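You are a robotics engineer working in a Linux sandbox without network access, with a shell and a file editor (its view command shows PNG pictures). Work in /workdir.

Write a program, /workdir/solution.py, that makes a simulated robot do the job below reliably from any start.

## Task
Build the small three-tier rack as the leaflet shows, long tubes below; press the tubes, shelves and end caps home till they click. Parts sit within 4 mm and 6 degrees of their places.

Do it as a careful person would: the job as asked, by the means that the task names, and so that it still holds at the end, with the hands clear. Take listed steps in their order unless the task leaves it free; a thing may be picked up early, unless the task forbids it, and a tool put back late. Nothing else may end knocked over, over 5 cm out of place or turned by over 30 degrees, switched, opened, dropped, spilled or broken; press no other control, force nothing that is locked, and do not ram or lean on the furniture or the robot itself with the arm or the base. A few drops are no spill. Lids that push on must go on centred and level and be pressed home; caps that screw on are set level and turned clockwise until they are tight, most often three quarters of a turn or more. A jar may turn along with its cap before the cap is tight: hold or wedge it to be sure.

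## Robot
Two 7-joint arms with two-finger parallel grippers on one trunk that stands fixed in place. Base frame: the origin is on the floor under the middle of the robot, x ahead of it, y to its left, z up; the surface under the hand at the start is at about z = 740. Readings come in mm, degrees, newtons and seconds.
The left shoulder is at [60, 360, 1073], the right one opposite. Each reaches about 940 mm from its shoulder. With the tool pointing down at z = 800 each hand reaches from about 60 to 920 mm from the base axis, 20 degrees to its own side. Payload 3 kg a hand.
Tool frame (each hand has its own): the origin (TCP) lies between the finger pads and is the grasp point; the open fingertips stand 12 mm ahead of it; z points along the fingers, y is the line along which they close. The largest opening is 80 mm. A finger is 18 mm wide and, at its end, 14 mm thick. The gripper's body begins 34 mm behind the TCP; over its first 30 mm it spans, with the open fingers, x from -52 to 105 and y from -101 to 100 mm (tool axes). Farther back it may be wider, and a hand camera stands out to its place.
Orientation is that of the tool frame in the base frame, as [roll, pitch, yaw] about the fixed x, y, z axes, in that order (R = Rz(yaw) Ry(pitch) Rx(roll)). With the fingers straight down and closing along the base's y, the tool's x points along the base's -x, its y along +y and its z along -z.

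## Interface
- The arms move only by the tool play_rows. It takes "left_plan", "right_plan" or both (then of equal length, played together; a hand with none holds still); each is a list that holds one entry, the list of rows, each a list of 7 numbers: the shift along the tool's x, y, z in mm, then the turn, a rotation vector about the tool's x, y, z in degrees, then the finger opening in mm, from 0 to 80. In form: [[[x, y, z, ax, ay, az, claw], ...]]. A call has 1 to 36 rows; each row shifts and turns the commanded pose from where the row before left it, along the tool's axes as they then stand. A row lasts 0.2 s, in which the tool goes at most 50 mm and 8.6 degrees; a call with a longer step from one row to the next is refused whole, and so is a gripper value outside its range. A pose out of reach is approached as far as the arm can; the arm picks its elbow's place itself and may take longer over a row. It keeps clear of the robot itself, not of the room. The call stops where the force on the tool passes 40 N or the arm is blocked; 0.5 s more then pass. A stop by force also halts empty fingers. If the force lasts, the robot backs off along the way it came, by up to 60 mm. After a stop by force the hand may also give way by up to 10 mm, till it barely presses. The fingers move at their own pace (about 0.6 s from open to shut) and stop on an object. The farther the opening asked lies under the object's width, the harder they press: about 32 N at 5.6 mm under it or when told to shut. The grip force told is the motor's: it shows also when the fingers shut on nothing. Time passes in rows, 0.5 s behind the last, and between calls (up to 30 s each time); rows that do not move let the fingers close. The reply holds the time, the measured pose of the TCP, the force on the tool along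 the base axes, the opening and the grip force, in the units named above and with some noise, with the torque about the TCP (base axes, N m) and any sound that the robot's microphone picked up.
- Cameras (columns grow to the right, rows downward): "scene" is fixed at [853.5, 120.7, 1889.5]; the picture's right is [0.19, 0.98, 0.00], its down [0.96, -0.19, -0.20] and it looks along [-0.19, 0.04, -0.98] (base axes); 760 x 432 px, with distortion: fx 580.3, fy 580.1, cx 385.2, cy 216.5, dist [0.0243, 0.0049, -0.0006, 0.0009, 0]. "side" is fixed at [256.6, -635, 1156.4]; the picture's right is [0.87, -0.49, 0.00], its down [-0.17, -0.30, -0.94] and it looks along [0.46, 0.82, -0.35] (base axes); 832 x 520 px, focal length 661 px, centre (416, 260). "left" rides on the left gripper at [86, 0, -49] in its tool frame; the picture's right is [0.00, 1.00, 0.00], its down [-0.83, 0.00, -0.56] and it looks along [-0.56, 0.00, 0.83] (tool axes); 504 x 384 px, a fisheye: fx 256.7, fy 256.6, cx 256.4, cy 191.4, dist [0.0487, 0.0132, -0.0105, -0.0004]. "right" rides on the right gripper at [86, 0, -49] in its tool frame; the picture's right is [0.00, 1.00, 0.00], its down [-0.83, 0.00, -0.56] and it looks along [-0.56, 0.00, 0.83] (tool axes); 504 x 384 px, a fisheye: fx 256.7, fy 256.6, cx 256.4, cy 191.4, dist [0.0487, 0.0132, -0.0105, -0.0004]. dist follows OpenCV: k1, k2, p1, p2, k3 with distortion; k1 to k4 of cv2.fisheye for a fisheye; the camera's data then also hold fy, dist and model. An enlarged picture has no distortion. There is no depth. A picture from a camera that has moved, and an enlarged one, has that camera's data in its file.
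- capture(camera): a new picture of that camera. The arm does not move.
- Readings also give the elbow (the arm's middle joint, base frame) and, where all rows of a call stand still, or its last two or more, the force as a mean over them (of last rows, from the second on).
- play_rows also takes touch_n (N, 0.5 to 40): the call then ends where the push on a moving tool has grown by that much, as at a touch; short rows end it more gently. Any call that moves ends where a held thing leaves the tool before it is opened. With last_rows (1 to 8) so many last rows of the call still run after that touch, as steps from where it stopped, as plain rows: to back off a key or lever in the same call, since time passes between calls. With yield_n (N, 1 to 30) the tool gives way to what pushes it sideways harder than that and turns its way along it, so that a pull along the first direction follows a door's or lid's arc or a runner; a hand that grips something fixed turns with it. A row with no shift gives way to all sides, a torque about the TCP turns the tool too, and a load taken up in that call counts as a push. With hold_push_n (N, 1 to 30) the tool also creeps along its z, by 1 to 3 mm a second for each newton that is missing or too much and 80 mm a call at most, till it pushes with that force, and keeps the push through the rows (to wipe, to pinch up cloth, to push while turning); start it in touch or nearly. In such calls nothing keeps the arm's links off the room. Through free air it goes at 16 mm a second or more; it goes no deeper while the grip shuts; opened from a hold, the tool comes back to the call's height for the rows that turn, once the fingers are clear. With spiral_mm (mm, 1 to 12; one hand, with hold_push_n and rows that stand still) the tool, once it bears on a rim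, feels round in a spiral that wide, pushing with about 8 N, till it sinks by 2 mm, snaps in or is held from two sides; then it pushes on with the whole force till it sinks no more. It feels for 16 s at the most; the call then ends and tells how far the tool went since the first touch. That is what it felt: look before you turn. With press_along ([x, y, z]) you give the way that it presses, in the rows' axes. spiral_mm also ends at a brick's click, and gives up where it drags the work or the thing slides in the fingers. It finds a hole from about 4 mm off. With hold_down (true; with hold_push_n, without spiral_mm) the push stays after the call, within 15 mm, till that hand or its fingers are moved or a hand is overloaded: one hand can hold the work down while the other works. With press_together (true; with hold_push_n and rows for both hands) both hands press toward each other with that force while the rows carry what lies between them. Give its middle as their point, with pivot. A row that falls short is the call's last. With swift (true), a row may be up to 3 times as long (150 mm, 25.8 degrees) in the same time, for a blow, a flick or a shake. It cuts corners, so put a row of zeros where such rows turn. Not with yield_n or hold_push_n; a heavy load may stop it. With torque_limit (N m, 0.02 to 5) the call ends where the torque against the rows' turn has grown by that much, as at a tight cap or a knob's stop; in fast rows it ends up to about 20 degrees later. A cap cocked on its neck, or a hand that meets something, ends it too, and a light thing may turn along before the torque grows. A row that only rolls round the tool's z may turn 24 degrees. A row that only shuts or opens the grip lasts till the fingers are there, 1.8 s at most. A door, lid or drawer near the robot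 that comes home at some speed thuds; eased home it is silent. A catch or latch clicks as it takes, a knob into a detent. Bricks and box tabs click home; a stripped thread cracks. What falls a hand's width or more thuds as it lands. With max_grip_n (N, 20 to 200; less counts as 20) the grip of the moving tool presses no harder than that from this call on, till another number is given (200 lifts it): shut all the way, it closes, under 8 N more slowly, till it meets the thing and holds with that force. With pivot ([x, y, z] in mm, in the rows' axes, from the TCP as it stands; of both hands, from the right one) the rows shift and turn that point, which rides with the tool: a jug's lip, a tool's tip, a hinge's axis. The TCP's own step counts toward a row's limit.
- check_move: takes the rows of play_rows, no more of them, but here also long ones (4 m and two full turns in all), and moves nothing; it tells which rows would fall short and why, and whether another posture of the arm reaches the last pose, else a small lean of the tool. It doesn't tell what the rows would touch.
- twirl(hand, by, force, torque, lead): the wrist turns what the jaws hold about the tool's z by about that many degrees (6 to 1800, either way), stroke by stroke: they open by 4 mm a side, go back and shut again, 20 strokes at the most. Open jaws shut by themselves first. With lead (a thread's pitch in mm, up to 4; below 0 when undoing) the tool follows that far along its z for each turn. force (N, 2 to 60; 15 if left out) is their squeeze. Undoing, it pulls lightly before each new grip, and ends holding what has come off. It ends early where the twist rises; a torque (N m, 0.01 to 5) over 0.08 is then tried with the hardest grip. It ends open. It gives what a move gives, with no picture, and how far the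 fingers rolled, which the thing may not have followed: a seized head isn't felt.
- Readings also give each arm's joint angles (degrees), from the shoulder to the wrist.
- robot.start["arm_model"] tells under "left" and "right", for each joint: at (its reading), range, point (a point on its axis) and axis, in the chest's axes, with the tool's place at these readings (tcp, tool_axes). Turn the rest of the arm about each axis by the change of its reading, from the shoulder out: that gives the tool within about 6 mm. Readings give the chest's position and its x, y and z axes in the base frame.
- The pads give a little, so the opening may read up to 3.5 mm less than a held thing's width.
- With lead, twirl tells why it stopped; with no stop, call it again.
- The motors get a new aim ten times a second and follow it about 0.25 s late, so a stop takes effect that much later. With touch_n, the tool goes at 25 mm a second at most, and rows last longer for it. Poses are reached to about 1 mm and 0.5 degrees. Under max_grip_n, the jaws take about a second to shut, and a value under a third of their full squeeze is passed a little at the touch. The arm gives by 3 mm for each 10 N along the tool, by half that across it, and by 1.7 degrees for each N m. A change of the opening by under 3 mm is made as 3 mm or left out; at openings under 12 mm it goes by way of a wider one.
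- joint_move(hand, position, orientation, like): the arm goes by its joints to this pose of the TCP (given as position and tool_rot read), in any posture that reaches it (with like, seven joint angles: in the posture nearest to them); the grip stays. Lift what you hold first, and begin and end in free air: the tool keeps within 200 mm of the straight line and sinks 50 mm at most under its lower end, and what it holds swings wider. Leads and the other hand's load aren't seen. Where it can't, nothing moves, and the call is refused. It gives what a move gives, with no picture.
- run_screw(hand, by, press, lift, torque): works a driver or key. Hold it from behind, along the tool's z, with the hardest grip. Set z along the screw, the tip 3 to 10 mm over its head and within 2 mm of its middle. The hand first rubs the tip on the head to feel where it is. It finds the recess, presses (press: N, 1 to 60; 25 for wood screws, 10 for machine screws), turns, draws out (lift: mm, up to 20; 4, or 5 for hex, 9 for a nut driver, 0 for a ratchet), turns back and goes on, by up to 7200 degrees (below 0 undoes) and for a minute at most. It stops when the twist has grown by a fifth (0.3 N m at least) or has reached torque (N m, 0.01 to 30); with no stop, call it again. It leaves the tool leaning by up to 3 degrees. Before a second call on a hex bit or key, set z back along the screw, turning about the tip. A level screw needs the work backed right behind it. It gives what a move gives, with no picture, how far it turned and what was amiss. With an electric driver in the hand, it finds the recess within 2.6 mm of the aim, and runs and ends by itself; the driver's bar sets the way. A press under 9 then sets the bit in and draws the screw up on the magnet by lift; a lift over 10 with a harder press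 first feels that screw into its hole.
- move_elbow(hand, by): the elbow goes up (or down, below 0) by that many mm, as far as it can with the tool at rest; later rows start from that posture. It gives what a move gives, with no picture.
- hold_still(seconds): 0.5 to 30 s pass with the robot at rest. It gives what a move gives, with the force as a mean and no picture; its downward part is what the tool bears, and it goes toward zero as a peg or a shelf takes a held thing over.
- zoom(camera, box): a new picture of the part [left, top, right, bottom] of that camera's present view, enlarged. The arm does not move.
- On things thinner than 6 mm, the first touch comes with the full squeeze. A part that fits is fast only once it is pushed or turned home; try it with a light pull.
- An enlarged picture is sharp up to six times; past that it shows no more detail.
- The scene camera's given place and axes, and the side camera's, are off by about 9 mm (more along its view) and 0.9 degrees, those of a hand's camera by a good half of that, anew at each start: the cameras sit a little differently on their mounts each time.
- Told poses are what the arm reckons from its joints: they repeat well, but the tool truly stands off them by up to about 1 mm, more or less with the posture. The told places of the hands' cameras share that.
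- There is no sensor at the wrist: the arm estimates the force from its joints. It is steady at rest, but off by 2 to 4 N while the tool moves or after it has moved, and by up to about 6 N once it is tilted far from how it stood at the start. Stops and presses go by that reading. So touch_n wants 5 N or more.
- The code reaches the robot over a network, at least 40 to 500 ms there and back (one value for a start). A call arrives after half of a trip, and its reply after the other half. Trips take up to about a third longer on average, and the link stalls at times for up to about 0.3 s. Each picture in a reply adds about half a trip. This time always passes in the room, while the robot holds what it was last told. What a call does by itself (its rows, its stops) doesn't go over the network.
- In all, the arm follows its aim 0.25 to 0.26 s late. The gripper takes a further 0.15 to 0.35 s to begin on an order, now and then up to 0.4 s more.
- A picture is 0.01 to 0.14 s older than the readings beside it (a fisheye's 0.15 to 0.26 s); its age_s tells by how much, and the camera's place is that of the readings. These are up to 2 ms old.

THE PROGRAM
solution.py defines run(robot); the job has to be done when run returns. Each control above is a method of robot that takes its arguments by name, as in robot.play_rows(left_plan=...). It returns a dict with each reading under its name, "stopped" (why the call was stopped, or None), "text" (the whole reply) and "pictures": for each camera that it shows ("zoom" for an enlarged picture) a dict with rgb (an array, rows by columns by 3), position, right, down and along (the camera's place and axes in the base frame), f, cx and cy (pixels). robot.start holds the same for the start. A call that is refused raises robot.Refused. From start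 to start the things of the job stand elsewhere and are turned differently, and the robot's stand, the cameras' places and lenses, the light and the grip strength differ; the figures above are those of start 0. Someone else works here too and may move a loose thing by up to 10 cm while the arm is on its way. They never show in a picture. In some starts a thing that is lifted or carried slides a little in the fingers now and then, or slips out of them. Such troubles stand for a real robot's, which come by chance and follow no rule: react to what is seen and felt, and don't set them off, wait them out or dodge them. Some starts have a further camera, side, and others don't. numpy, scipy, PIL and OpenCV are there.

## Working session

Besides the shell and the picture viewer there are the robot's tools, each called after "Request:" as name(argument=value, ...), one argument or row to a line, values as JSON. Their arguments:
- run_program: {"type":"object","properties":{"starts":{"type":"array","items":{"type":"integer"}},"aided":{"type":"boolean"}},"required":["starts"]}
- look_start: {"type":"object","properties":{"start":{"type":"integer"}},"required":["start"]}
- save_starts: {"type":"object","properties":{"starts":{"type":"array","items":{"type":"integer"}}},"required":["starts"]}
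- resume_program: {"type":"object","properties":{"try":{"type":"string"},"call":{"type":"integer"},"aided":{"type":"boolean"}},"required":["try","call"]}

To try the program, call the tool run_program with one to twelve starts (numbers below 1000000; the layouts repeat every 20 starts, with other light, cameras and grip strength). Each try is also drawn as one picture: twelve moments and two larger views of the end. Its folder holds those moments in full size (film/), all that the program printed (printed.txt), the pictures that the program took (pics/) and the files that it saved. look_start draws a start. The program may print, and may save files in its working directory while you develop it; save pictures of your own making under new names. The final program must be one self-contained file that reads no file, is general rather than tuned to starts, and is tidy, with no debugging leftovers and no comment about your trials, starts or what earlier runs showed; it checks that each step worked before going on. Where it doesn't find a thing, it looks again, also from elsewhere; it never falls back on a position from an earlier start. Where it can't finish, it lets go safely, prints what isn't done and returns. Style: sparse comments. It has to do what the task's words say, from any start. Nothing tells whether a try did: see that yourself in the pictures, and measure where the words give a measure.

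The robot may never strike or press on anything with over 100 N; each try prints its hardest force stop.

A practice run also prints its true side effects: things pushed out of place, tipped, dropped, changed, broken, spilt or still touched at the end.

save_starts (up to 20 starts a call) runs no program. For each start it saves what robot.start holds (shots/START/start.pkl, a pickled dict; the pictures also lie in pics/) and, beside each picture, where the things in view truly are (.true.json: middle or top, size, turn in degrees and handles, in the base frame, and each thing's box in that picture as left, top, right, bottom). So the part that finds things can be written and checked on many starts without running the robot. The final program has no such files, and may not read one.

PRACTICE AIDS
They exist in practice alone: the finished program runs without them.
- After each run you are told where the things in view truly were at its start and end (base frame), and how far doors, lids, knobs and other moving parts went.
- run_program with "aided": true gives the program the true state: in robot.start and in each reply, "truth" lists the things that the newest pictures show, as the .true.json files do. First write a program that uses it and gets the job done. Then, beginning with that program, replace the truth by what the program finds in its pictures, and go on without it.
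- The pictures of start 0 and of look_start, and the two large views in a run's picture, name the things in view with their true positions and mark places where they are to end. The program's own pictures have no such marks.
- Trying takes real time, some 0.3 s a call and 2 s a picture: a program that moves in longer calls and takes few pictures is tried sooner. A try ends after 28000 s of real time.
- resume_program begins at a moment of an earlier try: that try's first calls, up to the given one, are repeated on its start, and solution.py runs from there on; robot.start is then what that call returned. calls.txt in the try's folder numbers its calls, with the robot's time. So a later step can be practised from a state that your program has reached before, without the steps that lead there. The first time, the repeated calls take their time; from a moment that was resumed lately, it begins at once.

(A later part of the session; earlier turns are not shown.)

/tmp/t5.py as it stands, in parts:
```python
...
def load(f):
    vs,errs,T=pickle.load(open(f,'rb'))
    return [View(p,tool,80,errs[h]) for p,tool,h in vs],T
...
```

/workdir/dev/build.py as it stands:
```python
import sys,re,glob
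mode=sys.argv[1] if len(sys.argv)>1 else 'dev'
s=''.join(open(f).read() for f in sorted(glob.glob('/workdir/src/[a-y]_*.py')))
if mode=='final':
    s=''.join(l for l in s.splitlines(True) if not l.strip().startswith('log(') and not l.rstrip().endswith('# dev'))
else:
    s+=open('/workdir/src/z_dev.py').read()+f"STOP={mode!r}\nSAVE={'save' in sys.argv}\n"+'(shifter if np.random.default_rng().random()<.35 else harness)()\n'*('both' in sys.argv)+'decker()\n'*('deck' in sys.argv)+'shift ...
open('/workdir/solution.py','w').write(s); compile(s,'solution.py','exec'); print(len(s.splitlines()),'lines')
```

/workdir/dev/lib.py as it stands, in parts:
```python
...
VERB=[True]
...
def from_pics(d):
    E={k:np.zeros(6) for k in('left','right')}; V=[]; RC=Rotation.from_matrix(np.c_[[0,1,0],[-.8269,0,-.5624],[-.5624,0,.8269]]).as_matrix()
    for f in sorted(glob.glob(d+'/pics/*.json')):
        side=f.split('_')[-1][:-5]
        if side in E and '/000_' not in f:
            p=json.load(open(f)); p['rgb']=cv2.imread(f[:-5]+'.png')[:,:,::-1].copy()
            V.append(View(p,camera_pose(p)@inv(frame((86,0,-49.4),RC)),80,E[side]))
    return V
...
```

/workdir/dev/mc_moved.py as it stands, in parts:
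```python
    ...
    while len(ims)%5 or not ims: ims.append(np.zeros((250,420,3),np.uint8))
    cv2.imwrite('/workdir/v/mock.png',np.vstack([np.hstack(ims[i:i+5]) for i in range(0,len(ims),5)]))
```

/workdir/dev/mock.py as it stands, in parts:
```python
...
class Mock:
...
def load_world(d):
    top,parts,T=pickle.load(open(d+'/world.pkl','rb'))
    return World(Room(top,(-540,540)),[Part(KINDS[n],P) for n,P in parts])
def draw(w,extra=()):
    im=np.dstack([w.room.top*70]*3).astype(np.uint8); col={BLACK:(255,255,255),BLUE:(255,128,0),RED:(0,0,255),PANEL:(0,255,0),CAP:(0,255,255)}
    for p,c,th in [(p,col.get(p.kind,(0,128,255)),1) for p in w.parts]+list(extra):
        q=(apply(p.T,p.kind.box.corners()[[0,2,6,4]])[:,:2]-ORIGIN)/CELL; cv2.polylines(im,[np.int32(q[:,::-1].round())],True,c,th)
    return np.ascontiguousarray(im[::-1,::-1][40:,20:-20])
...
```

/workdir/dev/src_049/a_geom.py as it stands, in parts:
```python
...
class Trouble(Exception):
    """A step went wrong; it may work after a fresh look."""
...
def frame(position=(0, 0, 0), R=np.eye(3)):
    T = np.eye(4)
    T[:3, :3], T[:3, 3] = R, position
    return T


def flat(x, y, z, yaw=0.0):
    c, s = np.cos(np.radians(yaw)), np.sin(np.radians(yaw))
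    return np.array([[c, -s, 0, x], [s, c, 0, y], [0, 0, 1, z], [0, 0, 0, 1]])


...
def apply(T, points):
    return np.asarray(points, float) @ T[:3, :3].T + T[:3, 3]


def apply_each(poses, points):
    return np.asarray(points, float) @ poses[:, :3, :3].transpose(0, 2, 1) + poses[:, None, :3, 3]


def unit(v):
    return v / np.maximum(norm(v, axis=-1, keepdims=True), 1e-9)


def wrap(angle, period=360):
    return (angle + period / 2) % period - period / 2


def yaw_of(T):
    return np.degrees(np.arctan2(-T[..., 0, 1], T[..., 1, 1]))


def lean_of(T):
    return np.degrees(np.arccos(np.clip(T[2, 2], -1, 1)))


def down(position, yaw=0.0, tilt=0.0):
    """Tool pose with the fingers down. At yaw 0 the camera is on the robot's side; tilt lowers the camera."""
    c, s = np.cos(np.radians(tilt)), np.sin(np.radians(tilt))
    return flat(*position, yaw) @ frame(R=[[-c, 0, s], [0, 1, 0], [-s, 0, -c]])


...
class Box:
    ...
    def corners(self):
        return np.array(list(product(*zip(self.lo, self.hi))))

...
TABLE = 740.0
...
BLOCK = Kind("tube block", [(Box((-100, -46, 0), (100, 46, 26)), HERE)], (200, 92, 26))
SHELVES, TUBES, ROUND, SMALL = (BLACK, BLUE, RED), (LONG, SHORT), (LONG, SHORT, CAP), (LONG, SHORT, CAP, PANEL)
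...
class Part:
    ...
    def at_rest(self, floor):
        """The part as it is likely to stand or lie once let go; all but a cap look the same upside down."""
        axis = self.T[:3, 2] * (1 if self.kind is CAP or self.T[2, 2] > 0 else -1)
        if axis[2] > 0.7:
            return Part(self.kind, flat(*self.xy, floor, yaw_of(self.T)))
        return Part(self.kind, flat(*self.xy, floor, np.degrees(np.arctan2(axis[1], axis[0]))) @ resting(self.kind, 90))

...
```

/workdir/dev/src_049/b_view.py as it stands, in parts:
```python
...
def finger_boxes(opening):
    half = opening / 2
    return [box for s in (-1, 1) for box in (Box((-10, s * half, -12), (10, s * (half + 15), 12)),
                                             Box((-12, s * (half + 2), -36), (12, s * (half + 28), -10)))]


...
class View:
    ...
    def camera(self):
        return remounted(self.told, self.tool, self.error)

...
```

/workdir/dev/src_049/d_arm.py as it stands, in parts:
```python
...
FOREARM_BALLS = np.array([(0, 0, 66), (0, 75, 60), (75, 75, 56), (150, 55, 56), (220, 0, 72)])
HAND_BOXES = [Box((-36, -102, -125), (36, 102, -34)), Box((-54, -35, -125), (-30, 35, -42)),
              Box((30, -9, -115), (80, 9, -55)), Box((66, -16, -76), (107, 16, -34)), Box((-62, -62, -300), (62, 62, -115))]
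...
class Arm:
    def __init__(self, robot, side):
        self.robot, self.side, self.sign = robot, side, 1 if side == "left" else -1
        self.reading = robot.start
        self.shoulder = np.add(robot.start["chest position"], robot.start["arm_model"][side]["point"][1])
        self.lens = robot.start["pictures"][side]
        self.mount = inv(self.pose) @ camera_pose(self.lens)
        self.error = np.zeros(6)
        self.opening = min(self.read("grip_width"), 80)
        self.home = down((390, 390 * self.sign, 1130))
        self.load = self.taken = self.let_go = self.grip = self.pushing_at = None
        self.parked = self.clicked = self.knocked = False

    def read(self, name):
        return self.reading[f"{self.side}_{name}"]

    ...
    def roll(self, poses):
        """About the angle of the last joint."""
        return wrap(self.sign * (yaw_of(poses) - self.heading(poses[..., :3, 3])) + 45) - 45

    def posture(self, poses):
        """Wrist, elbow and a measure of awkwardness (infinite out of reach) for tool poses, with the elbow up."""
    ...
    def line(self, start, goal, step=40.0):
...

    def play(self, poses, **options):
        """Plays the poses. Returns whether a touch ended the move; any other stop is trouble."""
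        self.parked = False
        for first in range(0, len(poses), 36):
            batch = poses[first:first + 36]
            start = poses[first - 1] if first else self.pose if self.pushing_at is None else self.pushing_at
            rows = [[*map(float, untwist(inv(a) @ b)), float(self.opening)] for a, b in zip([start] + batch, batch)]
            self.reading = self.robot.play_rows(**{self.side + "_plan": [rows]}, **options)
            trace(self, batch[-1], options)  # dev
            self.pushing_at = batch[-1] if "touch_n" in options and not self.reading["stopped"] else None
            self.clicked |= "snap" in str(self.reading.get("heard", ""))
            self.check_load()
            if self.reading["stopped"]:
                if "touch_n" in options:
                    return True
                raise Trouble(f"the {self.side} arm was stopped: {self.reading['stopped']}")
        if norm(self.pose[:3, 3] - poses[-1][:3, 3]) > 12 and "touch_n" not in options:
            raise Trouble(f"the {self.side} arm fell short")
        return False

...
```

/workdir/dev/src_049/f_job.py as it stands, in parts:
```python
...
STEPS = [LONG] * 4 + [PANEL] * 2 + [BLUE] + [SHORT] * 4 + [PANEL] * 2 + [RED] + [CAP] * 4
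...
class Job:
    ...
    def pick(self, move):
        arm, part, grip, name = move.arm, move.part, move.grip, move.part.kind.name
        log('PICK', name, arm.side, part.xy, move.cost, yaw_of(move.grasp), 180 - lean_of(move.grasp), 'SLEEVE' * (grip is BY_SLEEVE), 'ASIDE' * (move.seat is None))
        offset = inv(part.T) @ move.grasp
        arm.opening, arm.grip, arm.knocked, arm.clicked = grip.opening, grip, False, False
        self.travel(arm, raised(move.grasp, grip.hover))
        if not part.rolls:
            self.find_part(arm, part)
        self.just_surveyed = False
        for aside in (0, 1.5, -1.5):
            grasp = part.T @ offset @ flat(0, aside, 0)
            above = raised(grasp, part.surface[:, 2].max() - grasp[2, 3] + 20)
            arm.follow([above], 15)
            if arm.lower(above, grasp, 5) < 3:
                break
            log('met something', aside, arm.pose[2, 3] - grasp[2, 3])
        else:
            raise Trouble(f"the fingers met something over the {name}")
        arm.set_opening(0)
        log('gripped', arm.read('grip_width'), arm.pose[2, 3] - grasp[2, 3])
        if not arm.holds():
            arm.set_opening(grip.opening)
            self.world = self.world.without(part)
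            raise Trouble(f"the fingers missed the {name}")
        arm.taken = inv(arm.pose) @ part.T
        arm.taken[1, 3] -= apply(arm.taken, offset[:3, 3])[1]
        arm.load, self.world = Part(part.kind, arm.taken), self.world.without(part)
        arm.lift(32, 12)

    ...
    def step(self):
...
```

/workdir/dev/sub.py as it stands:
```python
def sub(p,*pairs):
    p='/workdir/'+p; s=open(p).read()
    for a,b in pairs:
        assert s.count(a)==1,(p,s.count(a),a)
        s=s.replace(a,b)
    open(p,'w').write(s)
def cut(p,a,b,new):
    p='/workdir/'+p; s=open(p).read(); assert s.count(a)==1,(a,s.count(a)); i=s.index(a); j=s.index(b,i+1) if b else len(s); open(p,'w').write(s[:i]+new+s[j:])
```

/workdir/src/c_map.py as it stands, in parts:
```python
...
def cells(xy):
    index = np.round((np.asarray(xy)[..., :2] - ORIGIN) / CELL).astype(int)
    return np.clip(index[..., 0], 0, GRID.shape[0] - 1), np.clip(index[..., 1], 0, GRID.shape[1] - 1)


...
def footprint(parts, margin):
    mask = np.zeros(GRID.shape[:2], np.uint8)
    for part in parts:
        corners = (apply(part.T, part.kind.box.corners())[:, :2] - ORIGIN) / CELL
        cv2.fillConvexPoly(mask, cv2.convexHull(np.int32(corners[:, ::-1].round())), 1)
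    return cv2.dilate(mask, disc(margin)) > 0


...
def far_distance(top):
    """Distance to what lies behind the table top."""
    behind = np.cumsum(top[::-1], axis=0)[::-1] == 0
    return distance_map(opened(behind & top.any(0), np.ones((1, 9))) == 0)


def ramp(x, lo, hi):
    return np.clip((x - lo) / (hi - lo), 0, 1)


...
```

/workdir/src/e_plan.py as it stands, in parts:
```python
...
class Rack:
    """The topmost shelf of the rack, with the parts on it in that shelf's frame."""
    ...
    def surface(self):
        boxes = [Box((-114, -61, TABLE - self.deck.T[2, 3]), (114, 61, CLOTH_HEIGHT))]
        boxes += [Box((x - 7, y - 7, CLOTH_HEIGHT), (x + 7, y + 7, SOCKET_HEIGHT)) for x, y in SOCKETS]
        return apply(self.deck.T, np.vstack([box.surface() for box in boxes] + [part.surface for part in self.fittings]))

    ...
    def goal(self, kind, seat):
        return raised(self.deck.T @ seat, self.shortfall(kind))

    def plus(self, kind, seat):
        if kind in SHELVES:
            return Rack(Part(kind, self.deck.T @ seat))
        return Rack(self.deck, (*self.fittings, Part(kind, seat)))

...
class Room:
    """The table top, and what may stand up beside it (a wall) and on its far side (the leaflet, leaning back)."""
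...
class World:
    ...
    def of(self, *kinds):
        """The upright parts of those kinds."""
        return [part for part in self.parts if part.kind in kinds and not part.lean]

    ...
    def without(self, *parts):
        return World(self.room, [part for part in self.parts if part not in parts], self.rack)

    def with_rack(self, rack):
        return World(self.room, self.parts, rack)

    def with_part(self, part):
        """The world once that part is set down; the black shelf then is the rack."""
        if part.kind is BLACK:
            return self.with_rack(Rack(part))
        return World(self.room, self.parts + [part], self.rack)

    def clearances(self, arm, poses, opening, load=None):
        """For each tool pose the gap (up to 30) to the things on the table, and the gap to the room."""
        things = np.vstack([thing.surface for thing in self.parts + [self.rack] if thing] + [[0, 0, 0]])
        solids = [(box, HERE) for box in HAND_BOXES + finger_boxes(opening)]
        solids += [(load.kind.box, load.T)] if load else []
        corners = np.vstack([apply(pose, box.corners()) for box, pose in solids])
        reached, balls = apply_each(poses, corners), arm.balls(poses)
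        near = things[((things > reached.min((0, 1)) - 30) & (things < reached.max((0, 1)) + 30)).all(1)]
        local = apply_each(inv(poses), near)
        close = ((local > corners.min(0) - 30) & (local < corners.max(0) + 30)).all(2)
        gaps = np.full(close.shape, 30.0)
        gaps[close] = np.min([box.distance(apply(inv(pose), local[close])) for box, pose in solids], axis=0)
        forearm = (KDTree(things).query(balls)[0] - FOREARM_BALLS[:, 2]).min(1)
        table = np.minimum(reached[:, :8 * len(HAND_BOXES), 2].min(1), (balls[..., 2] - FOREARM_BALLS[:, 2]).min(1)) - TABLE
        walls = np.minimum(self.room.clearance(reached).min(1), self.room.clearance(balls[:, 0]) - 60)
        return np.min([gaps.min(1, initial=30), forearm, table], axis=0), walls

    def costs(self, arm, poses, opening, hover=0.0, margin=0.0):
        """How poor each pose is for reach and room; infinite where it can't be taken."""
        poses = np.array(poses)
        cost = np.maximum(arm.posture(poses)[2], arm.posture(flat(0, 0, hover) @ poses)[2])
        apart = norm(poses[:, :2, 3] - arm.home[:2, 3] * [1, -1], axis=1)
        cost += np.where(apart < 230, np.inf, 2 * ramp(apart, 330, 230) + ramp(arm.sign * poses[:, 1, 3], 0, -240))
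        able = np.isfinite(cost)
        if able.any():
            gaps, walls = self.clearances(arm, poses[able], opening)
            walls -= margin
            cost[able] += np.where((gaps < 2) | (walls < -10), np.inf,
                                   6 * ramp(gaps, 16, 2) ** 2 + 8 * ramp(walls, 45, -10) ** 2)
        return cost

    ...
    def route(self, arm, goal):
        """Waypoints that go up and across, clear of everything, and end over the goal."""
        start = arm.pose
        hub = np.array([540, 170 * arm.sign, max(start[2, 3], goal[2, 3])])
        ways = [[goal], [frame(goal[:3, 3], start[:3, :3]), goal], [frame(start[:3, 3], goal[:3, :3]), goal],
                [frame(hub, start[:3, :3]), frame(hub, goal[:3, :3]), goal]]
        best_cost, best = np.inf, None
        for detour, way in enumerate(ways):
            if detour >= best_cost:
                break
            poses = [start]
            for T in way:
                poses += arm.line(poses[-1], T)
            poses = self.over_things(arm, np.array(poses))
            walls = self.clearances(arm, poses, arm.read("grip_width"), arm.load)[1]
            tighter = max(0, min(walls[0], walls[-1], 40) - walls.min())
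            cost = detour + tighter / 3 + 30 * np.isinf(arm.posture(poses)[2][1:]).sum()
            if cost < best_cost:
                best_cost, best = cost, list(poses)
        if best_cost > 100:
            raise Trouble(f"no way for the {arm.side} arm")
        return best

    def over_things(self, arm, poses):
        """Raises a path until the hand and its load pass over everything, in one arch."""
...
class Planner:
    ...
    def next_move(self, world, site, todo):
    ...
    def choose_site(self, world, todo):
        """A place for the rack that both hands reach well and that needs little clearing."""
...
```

View /tmp/t.png

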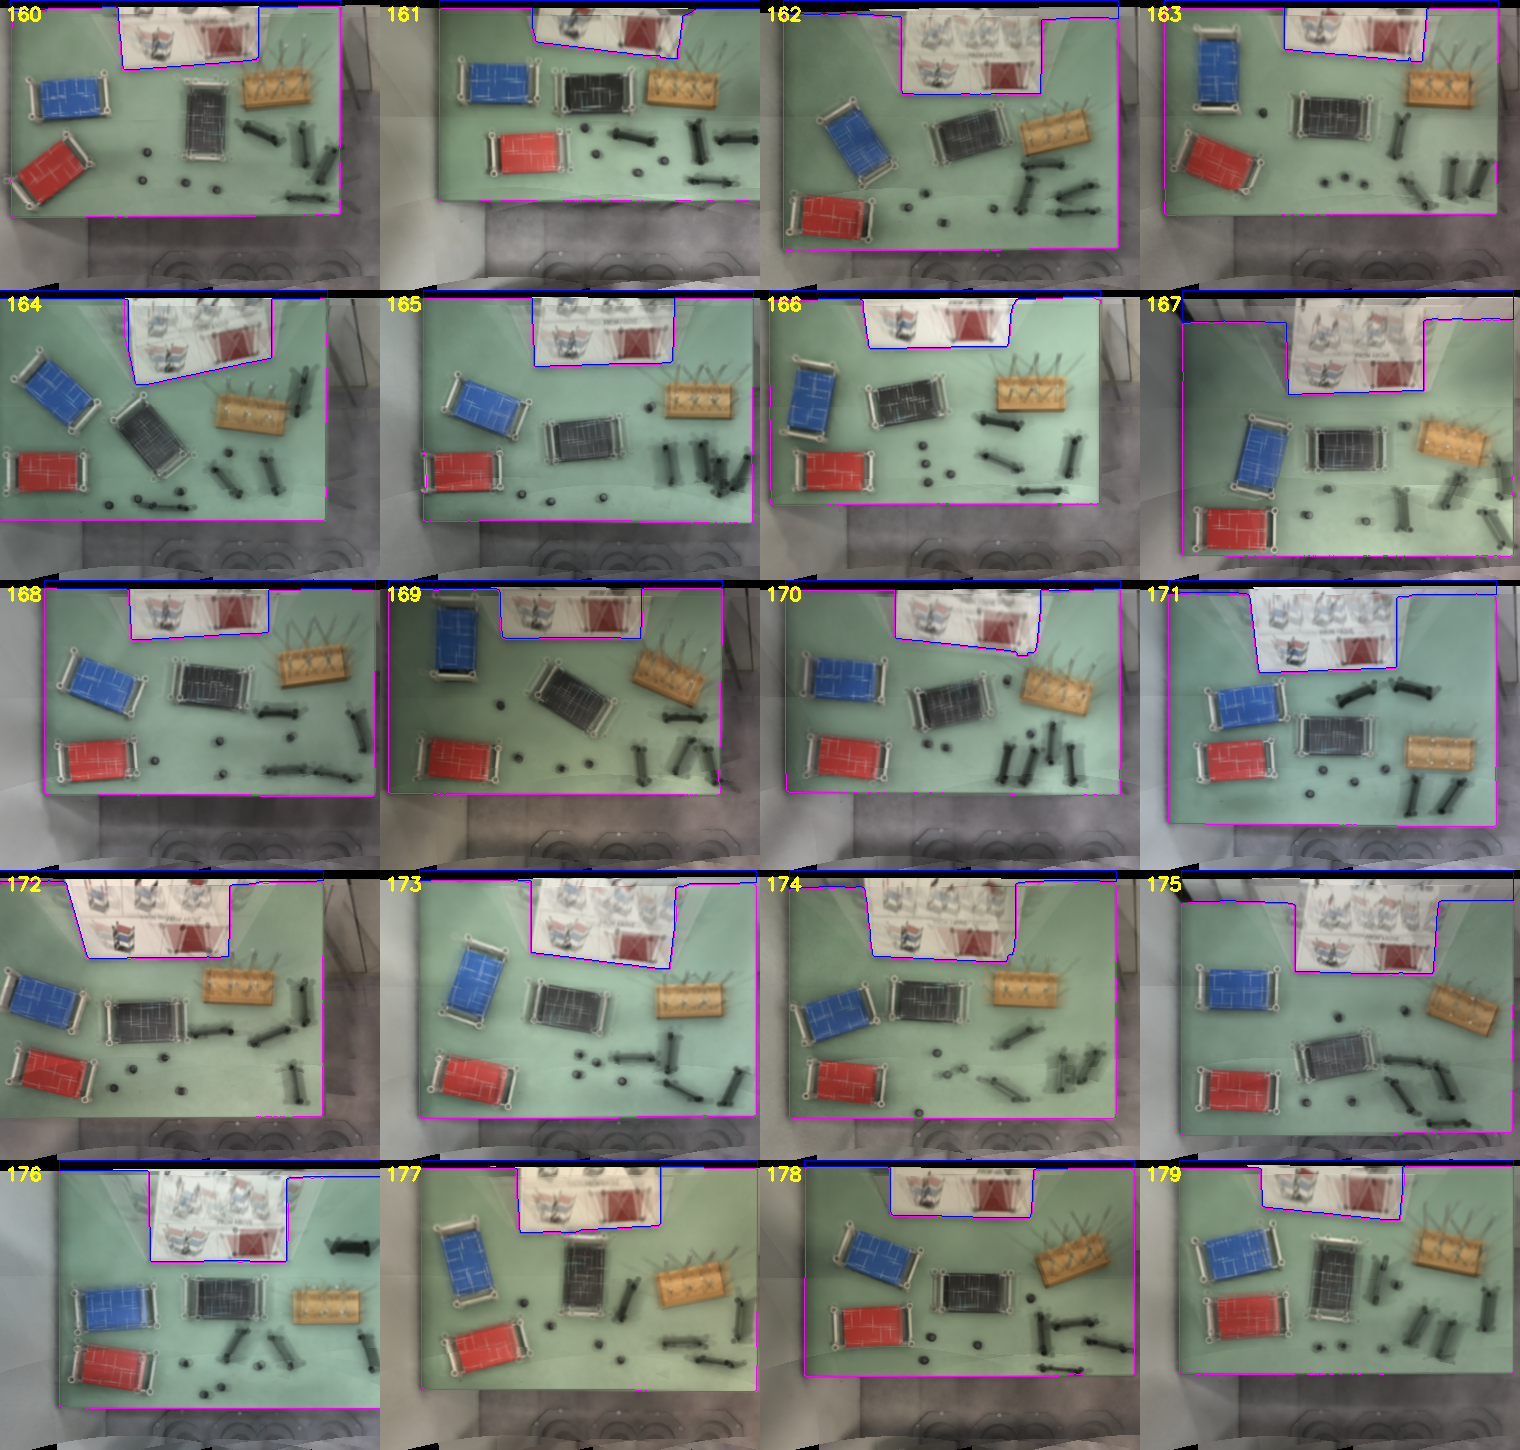

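```bash
cd /workdir; cat > /tmp/e.py <<'E'
exec(open('/workdir/dev/sub.py').read())
sub('src/e_plan.py',
('''        corners = np.vstack([apply(pose, box.corners()) for box, pose in solids])
        reached, balls = apply_each(poses, corners), arm.balls(poses)
''','''        hull = np.vstack([apply(pose, box.surface(45)) for box, pose in solids])
        reached, balls = apply_each(poses, hull), arm.balls(poses)
'''),
('''((local > corners.min(0) - 30) & (local < corners.max(0) + 30))''','''((local > hull.min(0) - 30) & (local < hull.max(0) + 30))'''),
('''        table = np.minimum(reached[:, :8 * len(HAND_BOXES), 2].min(1), (balls[..., 2] - FOREARM_BALLS[:, 2]).min(1)) - TABLE
''','''        hand = apply_each(poses, np.vstack([box.corners() for box in HAND_BOXES]))
        table = np.minimum(hand[..., 2].min(1), (balls[..., 2] - FOREARM_BALLS[:, 2]).min(1)) - TABLE
'''),
('''        able = np.isfinite(cost)
''','''        for snag in arm.snags:
            turned = abs(wrap(yaw_of(poses) - yaw_of(snag), 180))
            cost += 12 * ramp(turned, 70, 0) * (norm(poses[:, :3, 3] - snag[:3, 3], axis=1) < 15)
        able = np.isfinite(cost)
'''))
cut('src/e_plan.py','''        start = arm.pose
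        hub = ''','''            poses = self.over_things''','''        best_cost, best = np.inf, None
        for detour, way in sorted(arm.ways(goal), key=lambda option: option[0]):
            if detour >= best_cost:
                break
            poses = [arm.pose]
            for T in way:
                poses += arm.line(poses[-1], T)
''')
sub('src/e_plan.py',
('''            tighter = max(0, min(walls[0], walls[-1], 40) - walls.min())
            cost = detour + tighter / 3 + 30''','''            widening = 4 * np.arange(len(poses))
            wanted = np.minimum(np.minimum(walls[0] + widening, walls[-1] + widening[::-1]), 45)
            cost = detour + (wanted - walls).max(initial=0) / 3 + 30'''))
sub('src/d_arm.py',
('''    def play(self, poses, **options):''','''    def ways(self, goal):
        """Ways to the goal and how roundabout each is. They may back out first or come in from the front."""
        start = self.pose
        hub = np.array([540, 170 * self.sign, max(start[2, 3], goal[2, 3])])
        ends = [(0, [], [])]
        for back, aside in product((110, 220), (0, -50, 50)):
            detour, shift = (back + abs(aside)) / 110, flat(-back, aside, 0)
            ends += [(detour, [shift @ start], []), (detour, [], [shift @ goal])]
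        for detour, first, last in ends:
            a, b = [*first, start][0], [*last, goal][0]
            turns = [[], [frame(b[:3, 3], a[:3, :3])], [frame(a[:3, 3], b[:3, :3])],
                     [frame(hub, a[:3, :3]), frame(hub, b[:3, :3])]]
            for extra, turn in enumerate(turns):
                yield detour + extra, [*first, *turn, *last, goal]

    def play(self, poses, **options):'''),
('''        self.parked = self.clicked = self.knocked = False
''','''        self.parked = self.clicked = self.knocked = False
        self.snags = []
'''))
sub('src/f_job.py',
('''        else:
            raise Trouble(f"the fingers met something over''','''        else:
            arm.snags.append(grasp)
            raise Trouble(f"the fingers met something over'''))
E
python3 /tmp/e.py
cat > dev/t_routes.py <<'E'
# runs the mock on the real layouts; reports the least gap to the leaflet and the side walls along all paths
import sys; ARGS=sys.argv[1:]; sys.argv=sys.argv[:1]
exec(open('/workdir/dev/mock.py').read().split("if __name__")[0]); VERB[0]=False
def gaps(room,a,path):
    pts=np.vstack([b.surface(12) for b in HAND_BOXES+finger_boxes(a.opening)]+([a.load.surface] if a.load else []))
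    P=apply_each(path,pts); far=room.far_distance[cells(P[...,:2]-0.3*(P[...,2:]-TABLE)*[1,0])].min()
    return far,min(P[...,1].min()-room.sides[0],room.sides[1]-P[...,1].max())
def one(d):
    r=Mock(); job=Job(r); job.world=load_world(d); res=[]; last={}; bad=[0]
    def hook(k,path):
        a=job.arms[k=='right']; res.append((*gaps(job.world.room,a,path),a.load.kind.name if a.load else '-',len(job.todo))); bad[0]+=int(np.isinf(a.posture(path)[2]).sum())
    r.hook=hook; t=time.time(); msg='ok'
    try:
        for n in range(45):
            job.step()
            if not job.todo and not job.to_press: break
        else: msg='FAIL moves'
    except Trouble as e: msg='FAIL '+str(e)
    f=min(res,key=lambda r:r[0]); s=min(res,key=lambda r:r[1])
    print(d[-3:],msg,f'{time.time()-t:.0f}s rows',r.rows,'steps',n,'unreach',bad[0],'far',round(f[0]),f[2:],'side',round(s[1]),s[2:],flush=True)
if __name__=='__main__':
    from multiprocessing import Pool
    Pool(2).map(one,[d for d in sorted(glob.glob('/workdir/dev/worlds/*')) if not ARGS or d[-3:] in ARGS],1)
E
OMP_NUM_THREADS=1 timeout 570 python3 dev/t_routes.py
```

```text
160 ok 33s rows 2155 steps 23 unreach 0 far 53 ('-', 16) side 7 ('red shelf', 5)
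161 ok 41s rows 2161 steps 24 unreach 1 far 70 ('-', 9) side 40 ('-', 1)
162 ok 28s rows 1834 steps 21 unreach 0 far 48 ('black shelf', 18) side 40 ('side panel', 7)
163 ok 34s rows 2013 steps 23 unreach 0 far 46 ('blue shelf', 12) side 47 ('red shelf', 5)
164 ok 23s rows 1915 steps 21 unreach 0 far 42 ('-', 18) side 48 ('-', 13)
165 ok 32s rows 1918 steps 22 unreach 0 far 48 ('-', 18) side 12 ('red shelf', 5)
166 ok 29s rows 2049 steps 22 unreach 0 far 90 ('side panel', 18) side 48 ('-', 12)
167 ok 30s rows 2118 steps 23 unreach 0 far 19 ('-', 12) side 37 ('side panel', 18)
168 ok 35s rows 2053 steps 23 unreach 0 far 81 ('-', 14) side 48 ('-', 5)
169 ok 31s rows 2053 steps 23 unreach 0 far 60 ('blue shelf', 12) side 48 ('-', 6)
170 ok 36s rows 2023 steps 24 unreach 0 far 7 ('-', 18) side 48 ('-', 18)
171 ok 30s rows 2044 steps 23 unreach 0 far 35 ('-', 13) side 32 ('-', 12)
172 ok 22s rows 1857 steps 21 unreach 0 far 49 ('-', 18) side 48 ('-', 18)
174 ok 28s rows 2026 steps 23 unreach 0 far 36 ('-', 17) side 23 ('blue shelf', 12)
173 ok 38s rows 1939 steps 23 unreach 0 far 49 ('-', 17) side 48 ('-', 18)
175 ok 34s rows 2165 steps 24 unreach 0 far 39 ('-', 12) side 48 ('-', 14)
176 ok 38s rows 1884 steps 22 unreach 0 far 49 ('-', 13) side 40 ('-', 6)
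177 ok 28s rows 1936 steps 21 unreach 0 far 30 ('black shelf', 18) side 48 ('-', 18)
178 ok 32s rows 1974 steps 23 unreach 0 far 83 ('blue shelf', 12) side 35 ('side panel', 18)
179 ok 33s rows 2072 steps 23 unreach 0 far 69 ('blue shelf', 12) side 46 ('side panel', 18)
```

```bash
cd /workdir; cat > dev/t_routes2.py <<'E'
# parts moved by someone else: least gap to the leaflet along the paths of the next steps
import sys; A2=sys.argv[1:]; sys.argv=sys.argv[:1]
exec(open('/workdir/dev/t_routes.py').read().split("def one")[0])
def after(w,todo,m):
    w=w.without(m.part)
    if m.seat is None: return w.with_part(Part(m.part.kind,m.goal).at_rest(TABLE)),todo
    return w.with_rack(w.rack.plus(todo[0],m.seat)),todo[1:]
def clone(w): return World(w.room,[Part(p.kind,p.T.copy()) for p in w.parts],w.rack and Rack(Part(w.rack.deck.kind,w.rack.deck.T.copy()),w.rack.fittings))
def one(d):
    rng=np.random.default_rng(int(d[-3:])); w=load_world(d); P=Job(Mock()).planner; todo=list(STEPS); out=[]; ims=[]
    site=P.choose_site(w,todo)
    while todo:
        m=P.next_move(w,site,todo); k=m.part.kind
        if k.name.split()[-1] in A2 and not (k in TUBES and w.rack.fittings):
            thing=w.of(BLOCK)[0] if k in TUBES else m.part; riders=[p for p in w.parts if p.kind in TUBES] if k in TUBES else []
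            rest=w.without(thing,*riders); occ=footprint(rest.parts+([w.rack.deck] if w.rack else []),9); n=0
            for _ in range(80):
                a=rng.uniform(0,2*np.pi); r=rng.uniform(50,100); D=flat(*(thing.xy+r*np.array([np.cos(a),np.sin(a)])),0,rng.uniform(-15,15))@flat(*-thing.xy,0)
                new=[Part(p.kind,D@p.T) for p in [thing]+riders]; fp=footprint(new[:1],0); near=w.room.far_distance[fp].min()
                if (fp&occ).any() or w.room.edge_distance[fp].min()<8 or near>70: continue
                rb=Mock(); rb.P['right']=down((390,-390,1130)); rb.start.update(rb.read()); job=Job(rb); job.world=clone(World(w.room,rest.parts+new,w.rack)); job.todo=list(todo); job.site=site; job.shifts=9; res=[(99,99,'')]; bad=[0]
                def hook(s,path):
                    arm=job.arms[s=='right']; res.append((*gaps(w.room,arm,path),arm.load.kind.name if arm.load else '-')); bad[0]+=int(np.isinf(arm.posture(path)[2]).sum())
                rb.hook=hook; msg='ok'
                try:
                    for _ in range(4 if k in TUBES else 1): job.step()
                except Trouble as e: msg=str(e)
                f=min(res); out.append((k.name,msg,f[0],near))
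                if msg!='ok' or f[0]<5 or bad[0]:
                    print(d[-3:],k.name,msg,'near',round(near),'far',round(f[0]),f[2],'unreach',bad[0],flush=True)
                    im=draw(World(w.room,rest.parts),[(new[0],(255,0,255),2)]+([(w.rack.deck,(255,255,255),2)] if w.rack else [])); cv2.putText(im,f'{d[-3:]} {k.name} {msg[:8]} {f[0]:.0f}',(5,240),0,.6,(255,255,255),1); ims.append(im)
                n+=1
                if n>=(6 if k in SHELVES else 3): break
        w,todo=after(w,todo,m)
    return out,ims
if __name__=='__main__':
    from multiprocessing import Pool
    R=Pool(2).map(one,sorted(glob.glob('/workdir/dev/worlds/*')),1)
    out=sum((r[0] for r in R),[]); ims=sum((r[1] for r in R),[])
    for k in sorted({o[0] for o in out}):
        v=[o for o in out if o[0]==k]; print(k,len(v),'fail',sum(o[1]!='ok' for o in v),'far<5',sum(o[2]<5 for o in v),'far<-10',sum(o[2]<-10 for o in v))
    ims=ims[::len(ims)//16+1]
    while len(ims)%4 or not ims: ims.append(np.zeros((250,420,3),np.uint8))
    cv2.imwrite('/workdir/v/mock.png',np.vstack([np.hstack(ims[i:i+4]) for i in range(0,len(ims),4)]))
E
OMP_NUM_THREADS=1 timeout 575 python3 dev/t_routes2.py shelf tube cap panel
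```

```text
165 side panel ok near 66 far -6 - unreach 0
165 side panel ok near 57 far -6 - unreach 0
165 side panel no side panel that can be placed near 44 far 99  unreach 0
168 long tube no long tube that can be placed near 63 far 99  unreach 0
Trouble: no way for the left arm
169 long tube no long tube that can be placed near 20 far 75 - unreach 0
169 short tube no short tube that can be placed near 13 far 86 - unreach 0
175 blue shelf ok near 27 far -15 blue shelf unreach 0
Trouble: no way for the left arm
179 long tube ok near 39 far 38 - unreach 1
Trouble: no way for the right arm
multiprocessing.pool.RemoteTraceback: 
"""
Traceback (most recent call last):
  File "/workdir/dev/t_routes2.py", line 26, in one
    for _ in range(4 if k in TUBES else 1): job.step()
                                            ~~~~~~~~^^
  File "<string>", line 2060, in step
  File "<string>", line 2018, in deliver
  File "<string>", line 1755, in find_rack
  File "<string>", line 424, in slide
  File "<string>", line 414, in search
  File "<string>", line 396, in edge_scores
AttributeError: 'Dummy' object has no attribute 'outline'
"""

The above exception was the direct cause of the following exception:

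Traceback (most recent call last):
  File "/workdir/dev/t_routes2.py", line 38, in <module>
    R=Pool(2).map(one,sorted(glob.glob('/workdir/dev/worlds/*')),1)
AttributeError: 'Dummy' object has no attribute 'outline'
```

```bash
cd /workdir; python3 - <<'E'
s=open('dev/t_routes2.py').read()
s=s.replace("def one(d):","""def _fr(s,*a,**k): pass
Job.find_rack=_fr
_route=World.route
def route(s,arm,goal):
    try: return _route(s,arm,goal)
    except Trouble:
        pickle.dump((s.room.top,[(p.kind.name,p.T) for p in s.parts],s.rack and (s.rack.deck.kind.name,s.rack.deck.T,[(p.kind.name,p.T) for p in s.rack.fittings]),arm.side,arm.pose,goal,arm.load and (arm.load.kind.name,arm.load.T),arm.opening),open(f'/tmp/noway{os.getpid()}_{time.time():.0f}.pkl','wb')); raise
World.route=route
def one(d):""",1)
open('dev/t_routes2.py','w').write(s)
E
rm -f /tmp/noway*; OMP_NUM_THREADS=1 timeout 575 python3 dev/t_routes2.py shelf; ls /tmp/noway*
```

```text
160 blue shelf ok near 23 far -16 blue shelf unreach 0
160 blue shelf ok near 29 far -12 blue shelf unreach 0
160 blue shelf no way for the left arm near 46 far 99  unreach 0
174 blue shelf ok near 32 far 3 - unreach 0
175 blue shelf ok near 33 far -9 - unreach 0
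175 blue shelf no blue shelf that can be placed near 60 far 99  unreach 0
175 blue shelf ok near 36 far -9 - unreach 0
175 blue shelf ok near 42 far -9 - unreach 0
Trouble: no way for the left arm
Trouble: no way for the left arm
Trouble: no way for the left arm
175 blue shelf the blue shelf had to be put back near 48 far -3 blue shelf unreach 2
black shelf 81 fail 0 far<5 0 far<-10 0
blue shelf 115 fail 3 far<5 7 far<-10 2
/tmp/noway23109_1798184174.pkl
/tmp/noway23109_1798184411.pkl
/tmp/noway23109_1798184412.pkl
/tmp/noway23109_1798184413.pkl
```

View /workdir/v/mock.png

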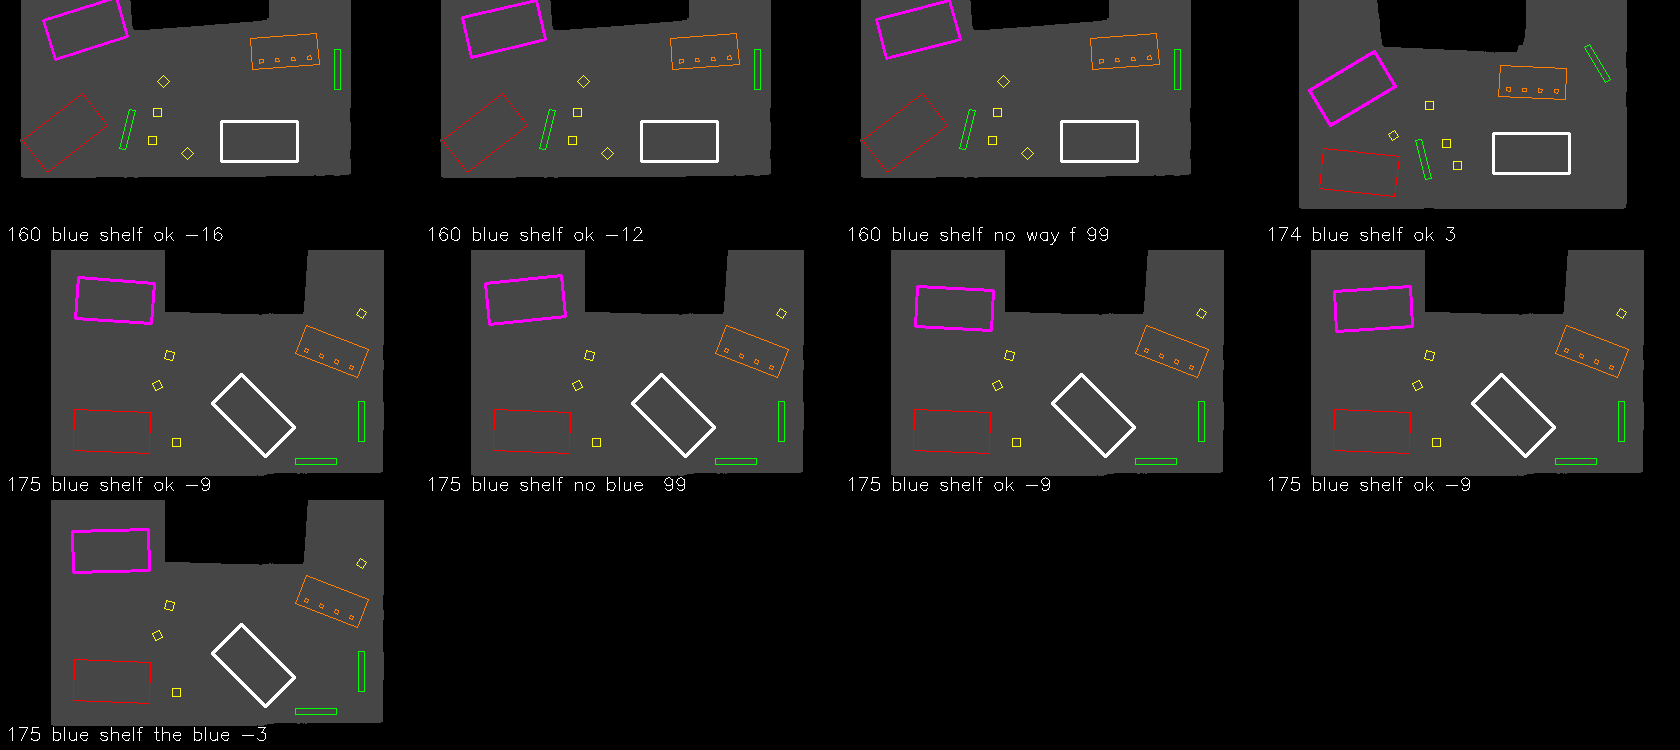

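```bash
cd /workdir; cat > dev/t_noway.py <<'E'
import sys; F=sys.argv[1:]; sys.argv=sys.argv[:1]
exec(open('/workdir/dev/t_routes.py').read().split("def one")[0])
for f in F:
    top,parts,rack,side,pose,goal,load,opening=pickle.load(open(f,'rb'))
    mk=lambda L:[Part(KINDS[n],T) for n,T in L]
    w=World(Room(top,(-540,540)),mk(parts),Rack(Part(KINDS[rack[0]],rack[1]),tuple(mk(rack[2]))))
    r=Mock(); r.P[side]=pose; r.w[side]=opening; r.start.update(r.read()); arm=Arm(r,side); arm.load=load and mk([load])[0]
    print(f,'start',pose[:3,3],yaw_of(pose),180-lean_of(pose),'roll',arm.roll(pose),'goal',goal[:3,3],yaw_of(goal),180-lean_of(goal),arm.roll(goal),load and load[0],arm.posture(np.array([pose,goal]))[2])
    R=[]
    for detour,way in arm.ways(goal):
        poses=[arm.pose]
        for T in way: poses+=arm.line(poses[-1],T)
        poses=w.over_things(arm,np.array(poses)); walls=w.clearances(arm,poses,opening,arm.load)[1]; inf=np.isinf(arm.posture(poses)[2])
        R.append((inf.sum()*30-walls.min()/3+detour,round(detour,1),''.join('x' if i else '.' for i in inf),walls.round().astype(int).tolist(),poses[:,2,3].max().round()))
    for r in sorted(R)[:4]: print('  ',*r[1:])
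E
python3 dev/t_noway.py $(ls /tmp/noway* | head -2)
```

```text
/tmp/noway23109_1798184174.pkl start [ 390.  390. 1130.] -7.016709298534876e-15 0.0 roll -5.228867107764643 goal [882.   455.74 828.88] -165.40500988966693 45.0 -172.0619850529804 None [0.   5.34]
   1.5 ..................xxxxxxx...... [245, 241, 239, 238, 239, 241, 245, 250, 257, 254, 251, 250, 250, 252, 255, 246, 231, 213, 198, 186, 174, 167, 156, 150, 141, 132, 116, 88, 64, 40, 12] 1130.0
   2.5 ...............................xxxxxxx...... [245, 244, 243, 241, 240, 239, 238, 237, 235, 234, 210, 174, 138, 99, 94, 90, 86, 78, 70, 65, 60, 53, 41, 33, 31, 30, 33, 36, 42, 46, 48, 51, 57, 63, 71, 81, 90, 102, 111, 113, 88, 64, 40, 12] 1130.0
   0 ..................xxxxxxxx. [245, 239, 235, 232, 231, 232, 234, 237, 242, 237, 232, 229, 227, 219, 198, 183, 165, 145, 125, 105, 90, 75, 60, 48, 36, 27, 15] 1130.0
   1.0 .....................xxxxxxxx. [245, 245, 245, 245, 239, 235, 232, 231, 232, 234, 237, 242, 237, 232, 229, 227, 227, 228, 227, 207, 184, 158, 135, 114, 96, 78, 60, 45, 30, 15] 1130.0
/tmp/noway23109_1798184411.pkl start [792.31 360.33 796.09] -178.38901436499825 35.0 roll -178.43077307485314 goal [564.63  93.86 922.  ] -45.000000000000014 34.99999999999997 -17.210944200783587 blue shelf [3.09 0.7 ]
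   1.0 ......xxxxxx......... [18, 47, 51, 61, 62, 65, 69, 79, 93, 105, 105, 108, 126, 139, 135, 138, 141, 144, 147, 147, 139] 950.0
   1.5 ......xxxxxxx......... [18, 34, 27, 16, 34, 39, 48, 57, 72, 87, 108, 108, 123, 135, 138, 135, 138, 141, 144, 147, 147, 139] 950.0
   2.5 ..xxxxxxx............... [18, 33, 42, 49, 62, 87, 111, 132, 162, 192, 216, 234, 255, 276, 300, 321, 342, 351, 318, 285, 249, 210, 175, 139] 950.0
   2.5 .xxxxxxx................ [18, 33, 31, 32, 48, 78, 114, 147, 180, 201, 222, 240, 261, 282, 306, 330, 348, 357, 321, 285, 249, 210, 174, 139] 950.0
```

```bash
cd /workdir; cat > /tmp/e.py <<'E'
exec(open('/workdir/dev/sub.py').read())
sub('src/d_arm.py',
('''                     [frame(hub, a[:3, :3]), frame(hub, b[:3, :3])]]
''','''                     [frame(hub, a[:3, :3]), frame(hub, b[:3, :3])], [down(hub, yaw_of(a)), down(hub, yaw_of(b))]]
'''))
E
python3 /tmp/e.py; python3 dev/t_noway.py $(ls /tmp/noway* | head -2) | cut -c1-260; sed -i "s#R=Pool(2).map(one,sorted(glob.glob('/workdir/dev/worlds/\*')),1)#R=Pool(2).map(one,[d for d in sorted(glob.glob('/workdir/dev/worlds/*')) if d[-3:] in A2 or not any(a.isdigit() for a in A2)],1)#" dev/t_routes2.py; rm /tmp/noway*; OMP_NUM_THREADS=1 timeout 575 python3 dev/t_routes2.py shelf 160 175 174 173
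```

```text
/tmp/noway23109_1798184174.pkl start [ 390.  390. 1130.] -7.016709298534876e-15 0.0 roll -5.228867107764643 goal [882.   455.74 828.88] -165.40500988966693 45.0 -172.0619850529804 None [0.   5.34]
   5.5 .............................................. [245, 276, 308, 339, 371, 402, 434, 429, 423, 413, 402, 393, 384, 381, 375, 373, 375, 375, 378, 375, 373, 375, 375, 381, 387, 382, 378, 375, 373, 357, 333, 314, 291, 271, 249, 228, 210, 194, 178, 165, 150, 
   4 .......................................xxx. [245, 276, 308, 339, 371, 402, 434, 429, 423, 413, 402, 393, 384, 381, 375, 373, 375, 375, 378, 375, 373, 375, 375, 381, 387, 382, 378, 375, 373, 351, 322, 294, 266, 240, 212, 186, 158, 132, 105, 81, 61, 48, 18]
   5.0 ............................................xxx. [245, 245, 245, 245, 269, 294, 318, 343, 367, 392, 416, 441, 429, 423, 413, 402, 393, 384, 381, 375, 373, 375, 375, 378, 375, 373, 375, 375, 381, 387, 382, 378, 375, 373, 351, 322, 294, 266, 240, 212, 186
   5.5 ..............................................xxx. [245, 232, 220, 208, 195, 222, 249, 276, 303, 330, 357, 384, 411, 438, 429, 423, 413, 402, 393, 384, 381, 375, 373, 375, 375, 378, 375, 373, 375, 375, 381, 387, 382, 378, 375, 373, 351, 322, 294, 266, 2
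/tmp/noway23109_1798184411.pkl start [792.31 360.33 796.09] -178.38901436499825 35.0 roll -178.43077307485314 goal [564.63  93.86 922.  ] -45.000000000000014 34.99999999999997 -17.210944200783587 blue shelf [3.09 0.7 ]
   5.0 ................................. [18, 47, 51, 61, 59, 81, 108, 135, 156, 186, 204, 201, 204, 207, 213, 213, 207, 203, 201, 201, 207, 210, 209, 207, 207, 213, 216, 222, 213, 204, 195, 174, 139] 964.0
   5.5 ................................. [18, 34, 27, 16, 34, 60, 93, 121, 150, 183, 204, 201, 204, 207, 213, 213, 207, 203, 201, 201, 207, 210, 209, 207, 207, 213, 216, 222, 213, 204, 195, 174, 139] 964.0
   4 ................................ [18, 24, 9, 18, 51, 81, 111, 144, 180, 204, 201, 204, 207, 213, 213, 207, 203, 201, 201, 207, 210, 209, 207, 207, 213, 216, 222, 213, 204, 195, 174, 139] 964.0
   5.5 ................................... [18, 48, 37, 25, 12, 42, 72, 101, 123, 144, 162, 189, 204, 201, 204, 207, 213, 213, 207, 203, 201, 201, 207, 210, 209, 207, 207, 213, 216, 222, 213, 204, 195, 174, 139] 964.0
160 blue shelf ok near 23 far -16 blue shelf unreach 0
160 blue shelf ok near 29 far -12 blue shelf unreach 0
160 blue shelf ok near 46 far -9 - unreach 2
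174 blue shelf ok near 32 far 3 - unreach 0
175 blue shelf ok near 33 far -9 - unreach 0
175 blue shelf no blue shelf that can be placed near 60 far 99  unreach 0
175 blue shelf ok near 36 far -9 - unreach 0
175 blue shelf ok near 42 far -9 - unreach 0
175 blue shelf ok near 48 far -3 - unreach 0
black shelf 15 fail 0 far<5 0 far<-10 0
blue shelf 24 fail 1 far<5 8 far<-10 2
```

```bash
cd /workdir; cat > dev/t_lean.py <<'E'
exec(open('/workdir/dev/lib.py').read()); VERB[0]=False
def rays(v,uv):
    p=v.picture; K=np.array([[p['f'],0,p['cx']],[0,p.get('fy',p['f']),p['cy']],[0,0,1]]); u=cv2.fisheye.undistortPoints(np.float64(uv)[:,None],K,np.float64(p['dist'][:4]))[:,0]
    return unit(np.c_[u,np.ones(len(u))])@v.camera[:3,:3].T
for d in sorted(glob.glob('/workdir/runs/04[789]_*'))[::3]:
    V=from_pics(d)[:8]; a,b=V[2],V[6]; sift=cv2.SIFT_create(4000,contrastThreshold=0.02)
    (ka,da),(kb,db)=[sift.detectAndCompute(cv2.resize(cv2.cvtColor(v.picture['rgb'],cv2.COLOR_RGB2GRAY),None,fx=2,fy=2),None) for v in (a,b)]
    m=[x for x,y in cv2.BFMatcher().knnMatch(da,db,2) if x.distance<0.8*y.distance]
    ra,rb=rays(a,np.array([ka[x.queryIdx].pt for x in m])/2-.25),rays(b,np.array([kb[x.trainIdx].pt for x in m])/2-.25); P=[]
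    for u,w in zip(ra,rb):
        t=np.linalg.lstsq(np.c_[u,-w],b.eye-a.eye,rcond=None)[0]; p,q=a.eye+t[0]*u,b.eye+t[1]*w
        if norm(p-q)<8 and p[0]>740 and p[0]<1150 and 765<p[2]<1060 and -200<p[1]<450: P.append((p+q)/2)
    P=np.array(P); A=np.c_[np.ones(len(P)),P[:,1],P[:,2]-TABLE]
    r=least_squares(lambda c:A@c-P[:,0],[850,0,.3],loss='cauchy',f_scale=3); ok=abs(r.fun)<6
    top=pickle.load(open('/workdir/dev/worlds/'+d[-3:]+'/world.pkl','rb'))[0]; far=Room(top,(-540,540)).far_distance[cells(P[ok,:2]-0.3*(P[ok,2:]-TABLE)*[1,0])]
    print(d[-3:],ok.sum(),len(P),r.x,'highest',P[ok,2].max().round(),'model distance of its points',np.percentile(far,[0,50,100]))
E
python3 dev/t_lean.py
```

```text
160 4 7 [823.51  -0.29  -0.15] highest 1038.0 model distance of its points [126.   191.03 240.  ]
163 170 179 [880.9    0.16   0.61] highest 1017.0 model distance of its points [-68.95 -28.77  15.  ]
166 57 76 [916.43  -0.07   0.64] highest 969.0 model distance of its points [-72. -24.   9.]
169 150 181 [890.4    0.04   0.6 ] highest 1007.0 model distance of its points [-63.   -18.89  15.  ]
172 161 168 [827.33   0.02   0.59] highest 1006.0 model distance of its points [-87. -42.  -6.]
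175 175 184 [762.28   0.1    0.61] highest 1002.0 model distance of its points [-75. -36.  12.]
178 137 144 [907.47   0.05   0.56] highest 998.0 model distance of its points [-66.59 -42.     3.  ]
```

```bash
cd /workdir; python3 dev/build.py final
```

```text
2064 lines
```

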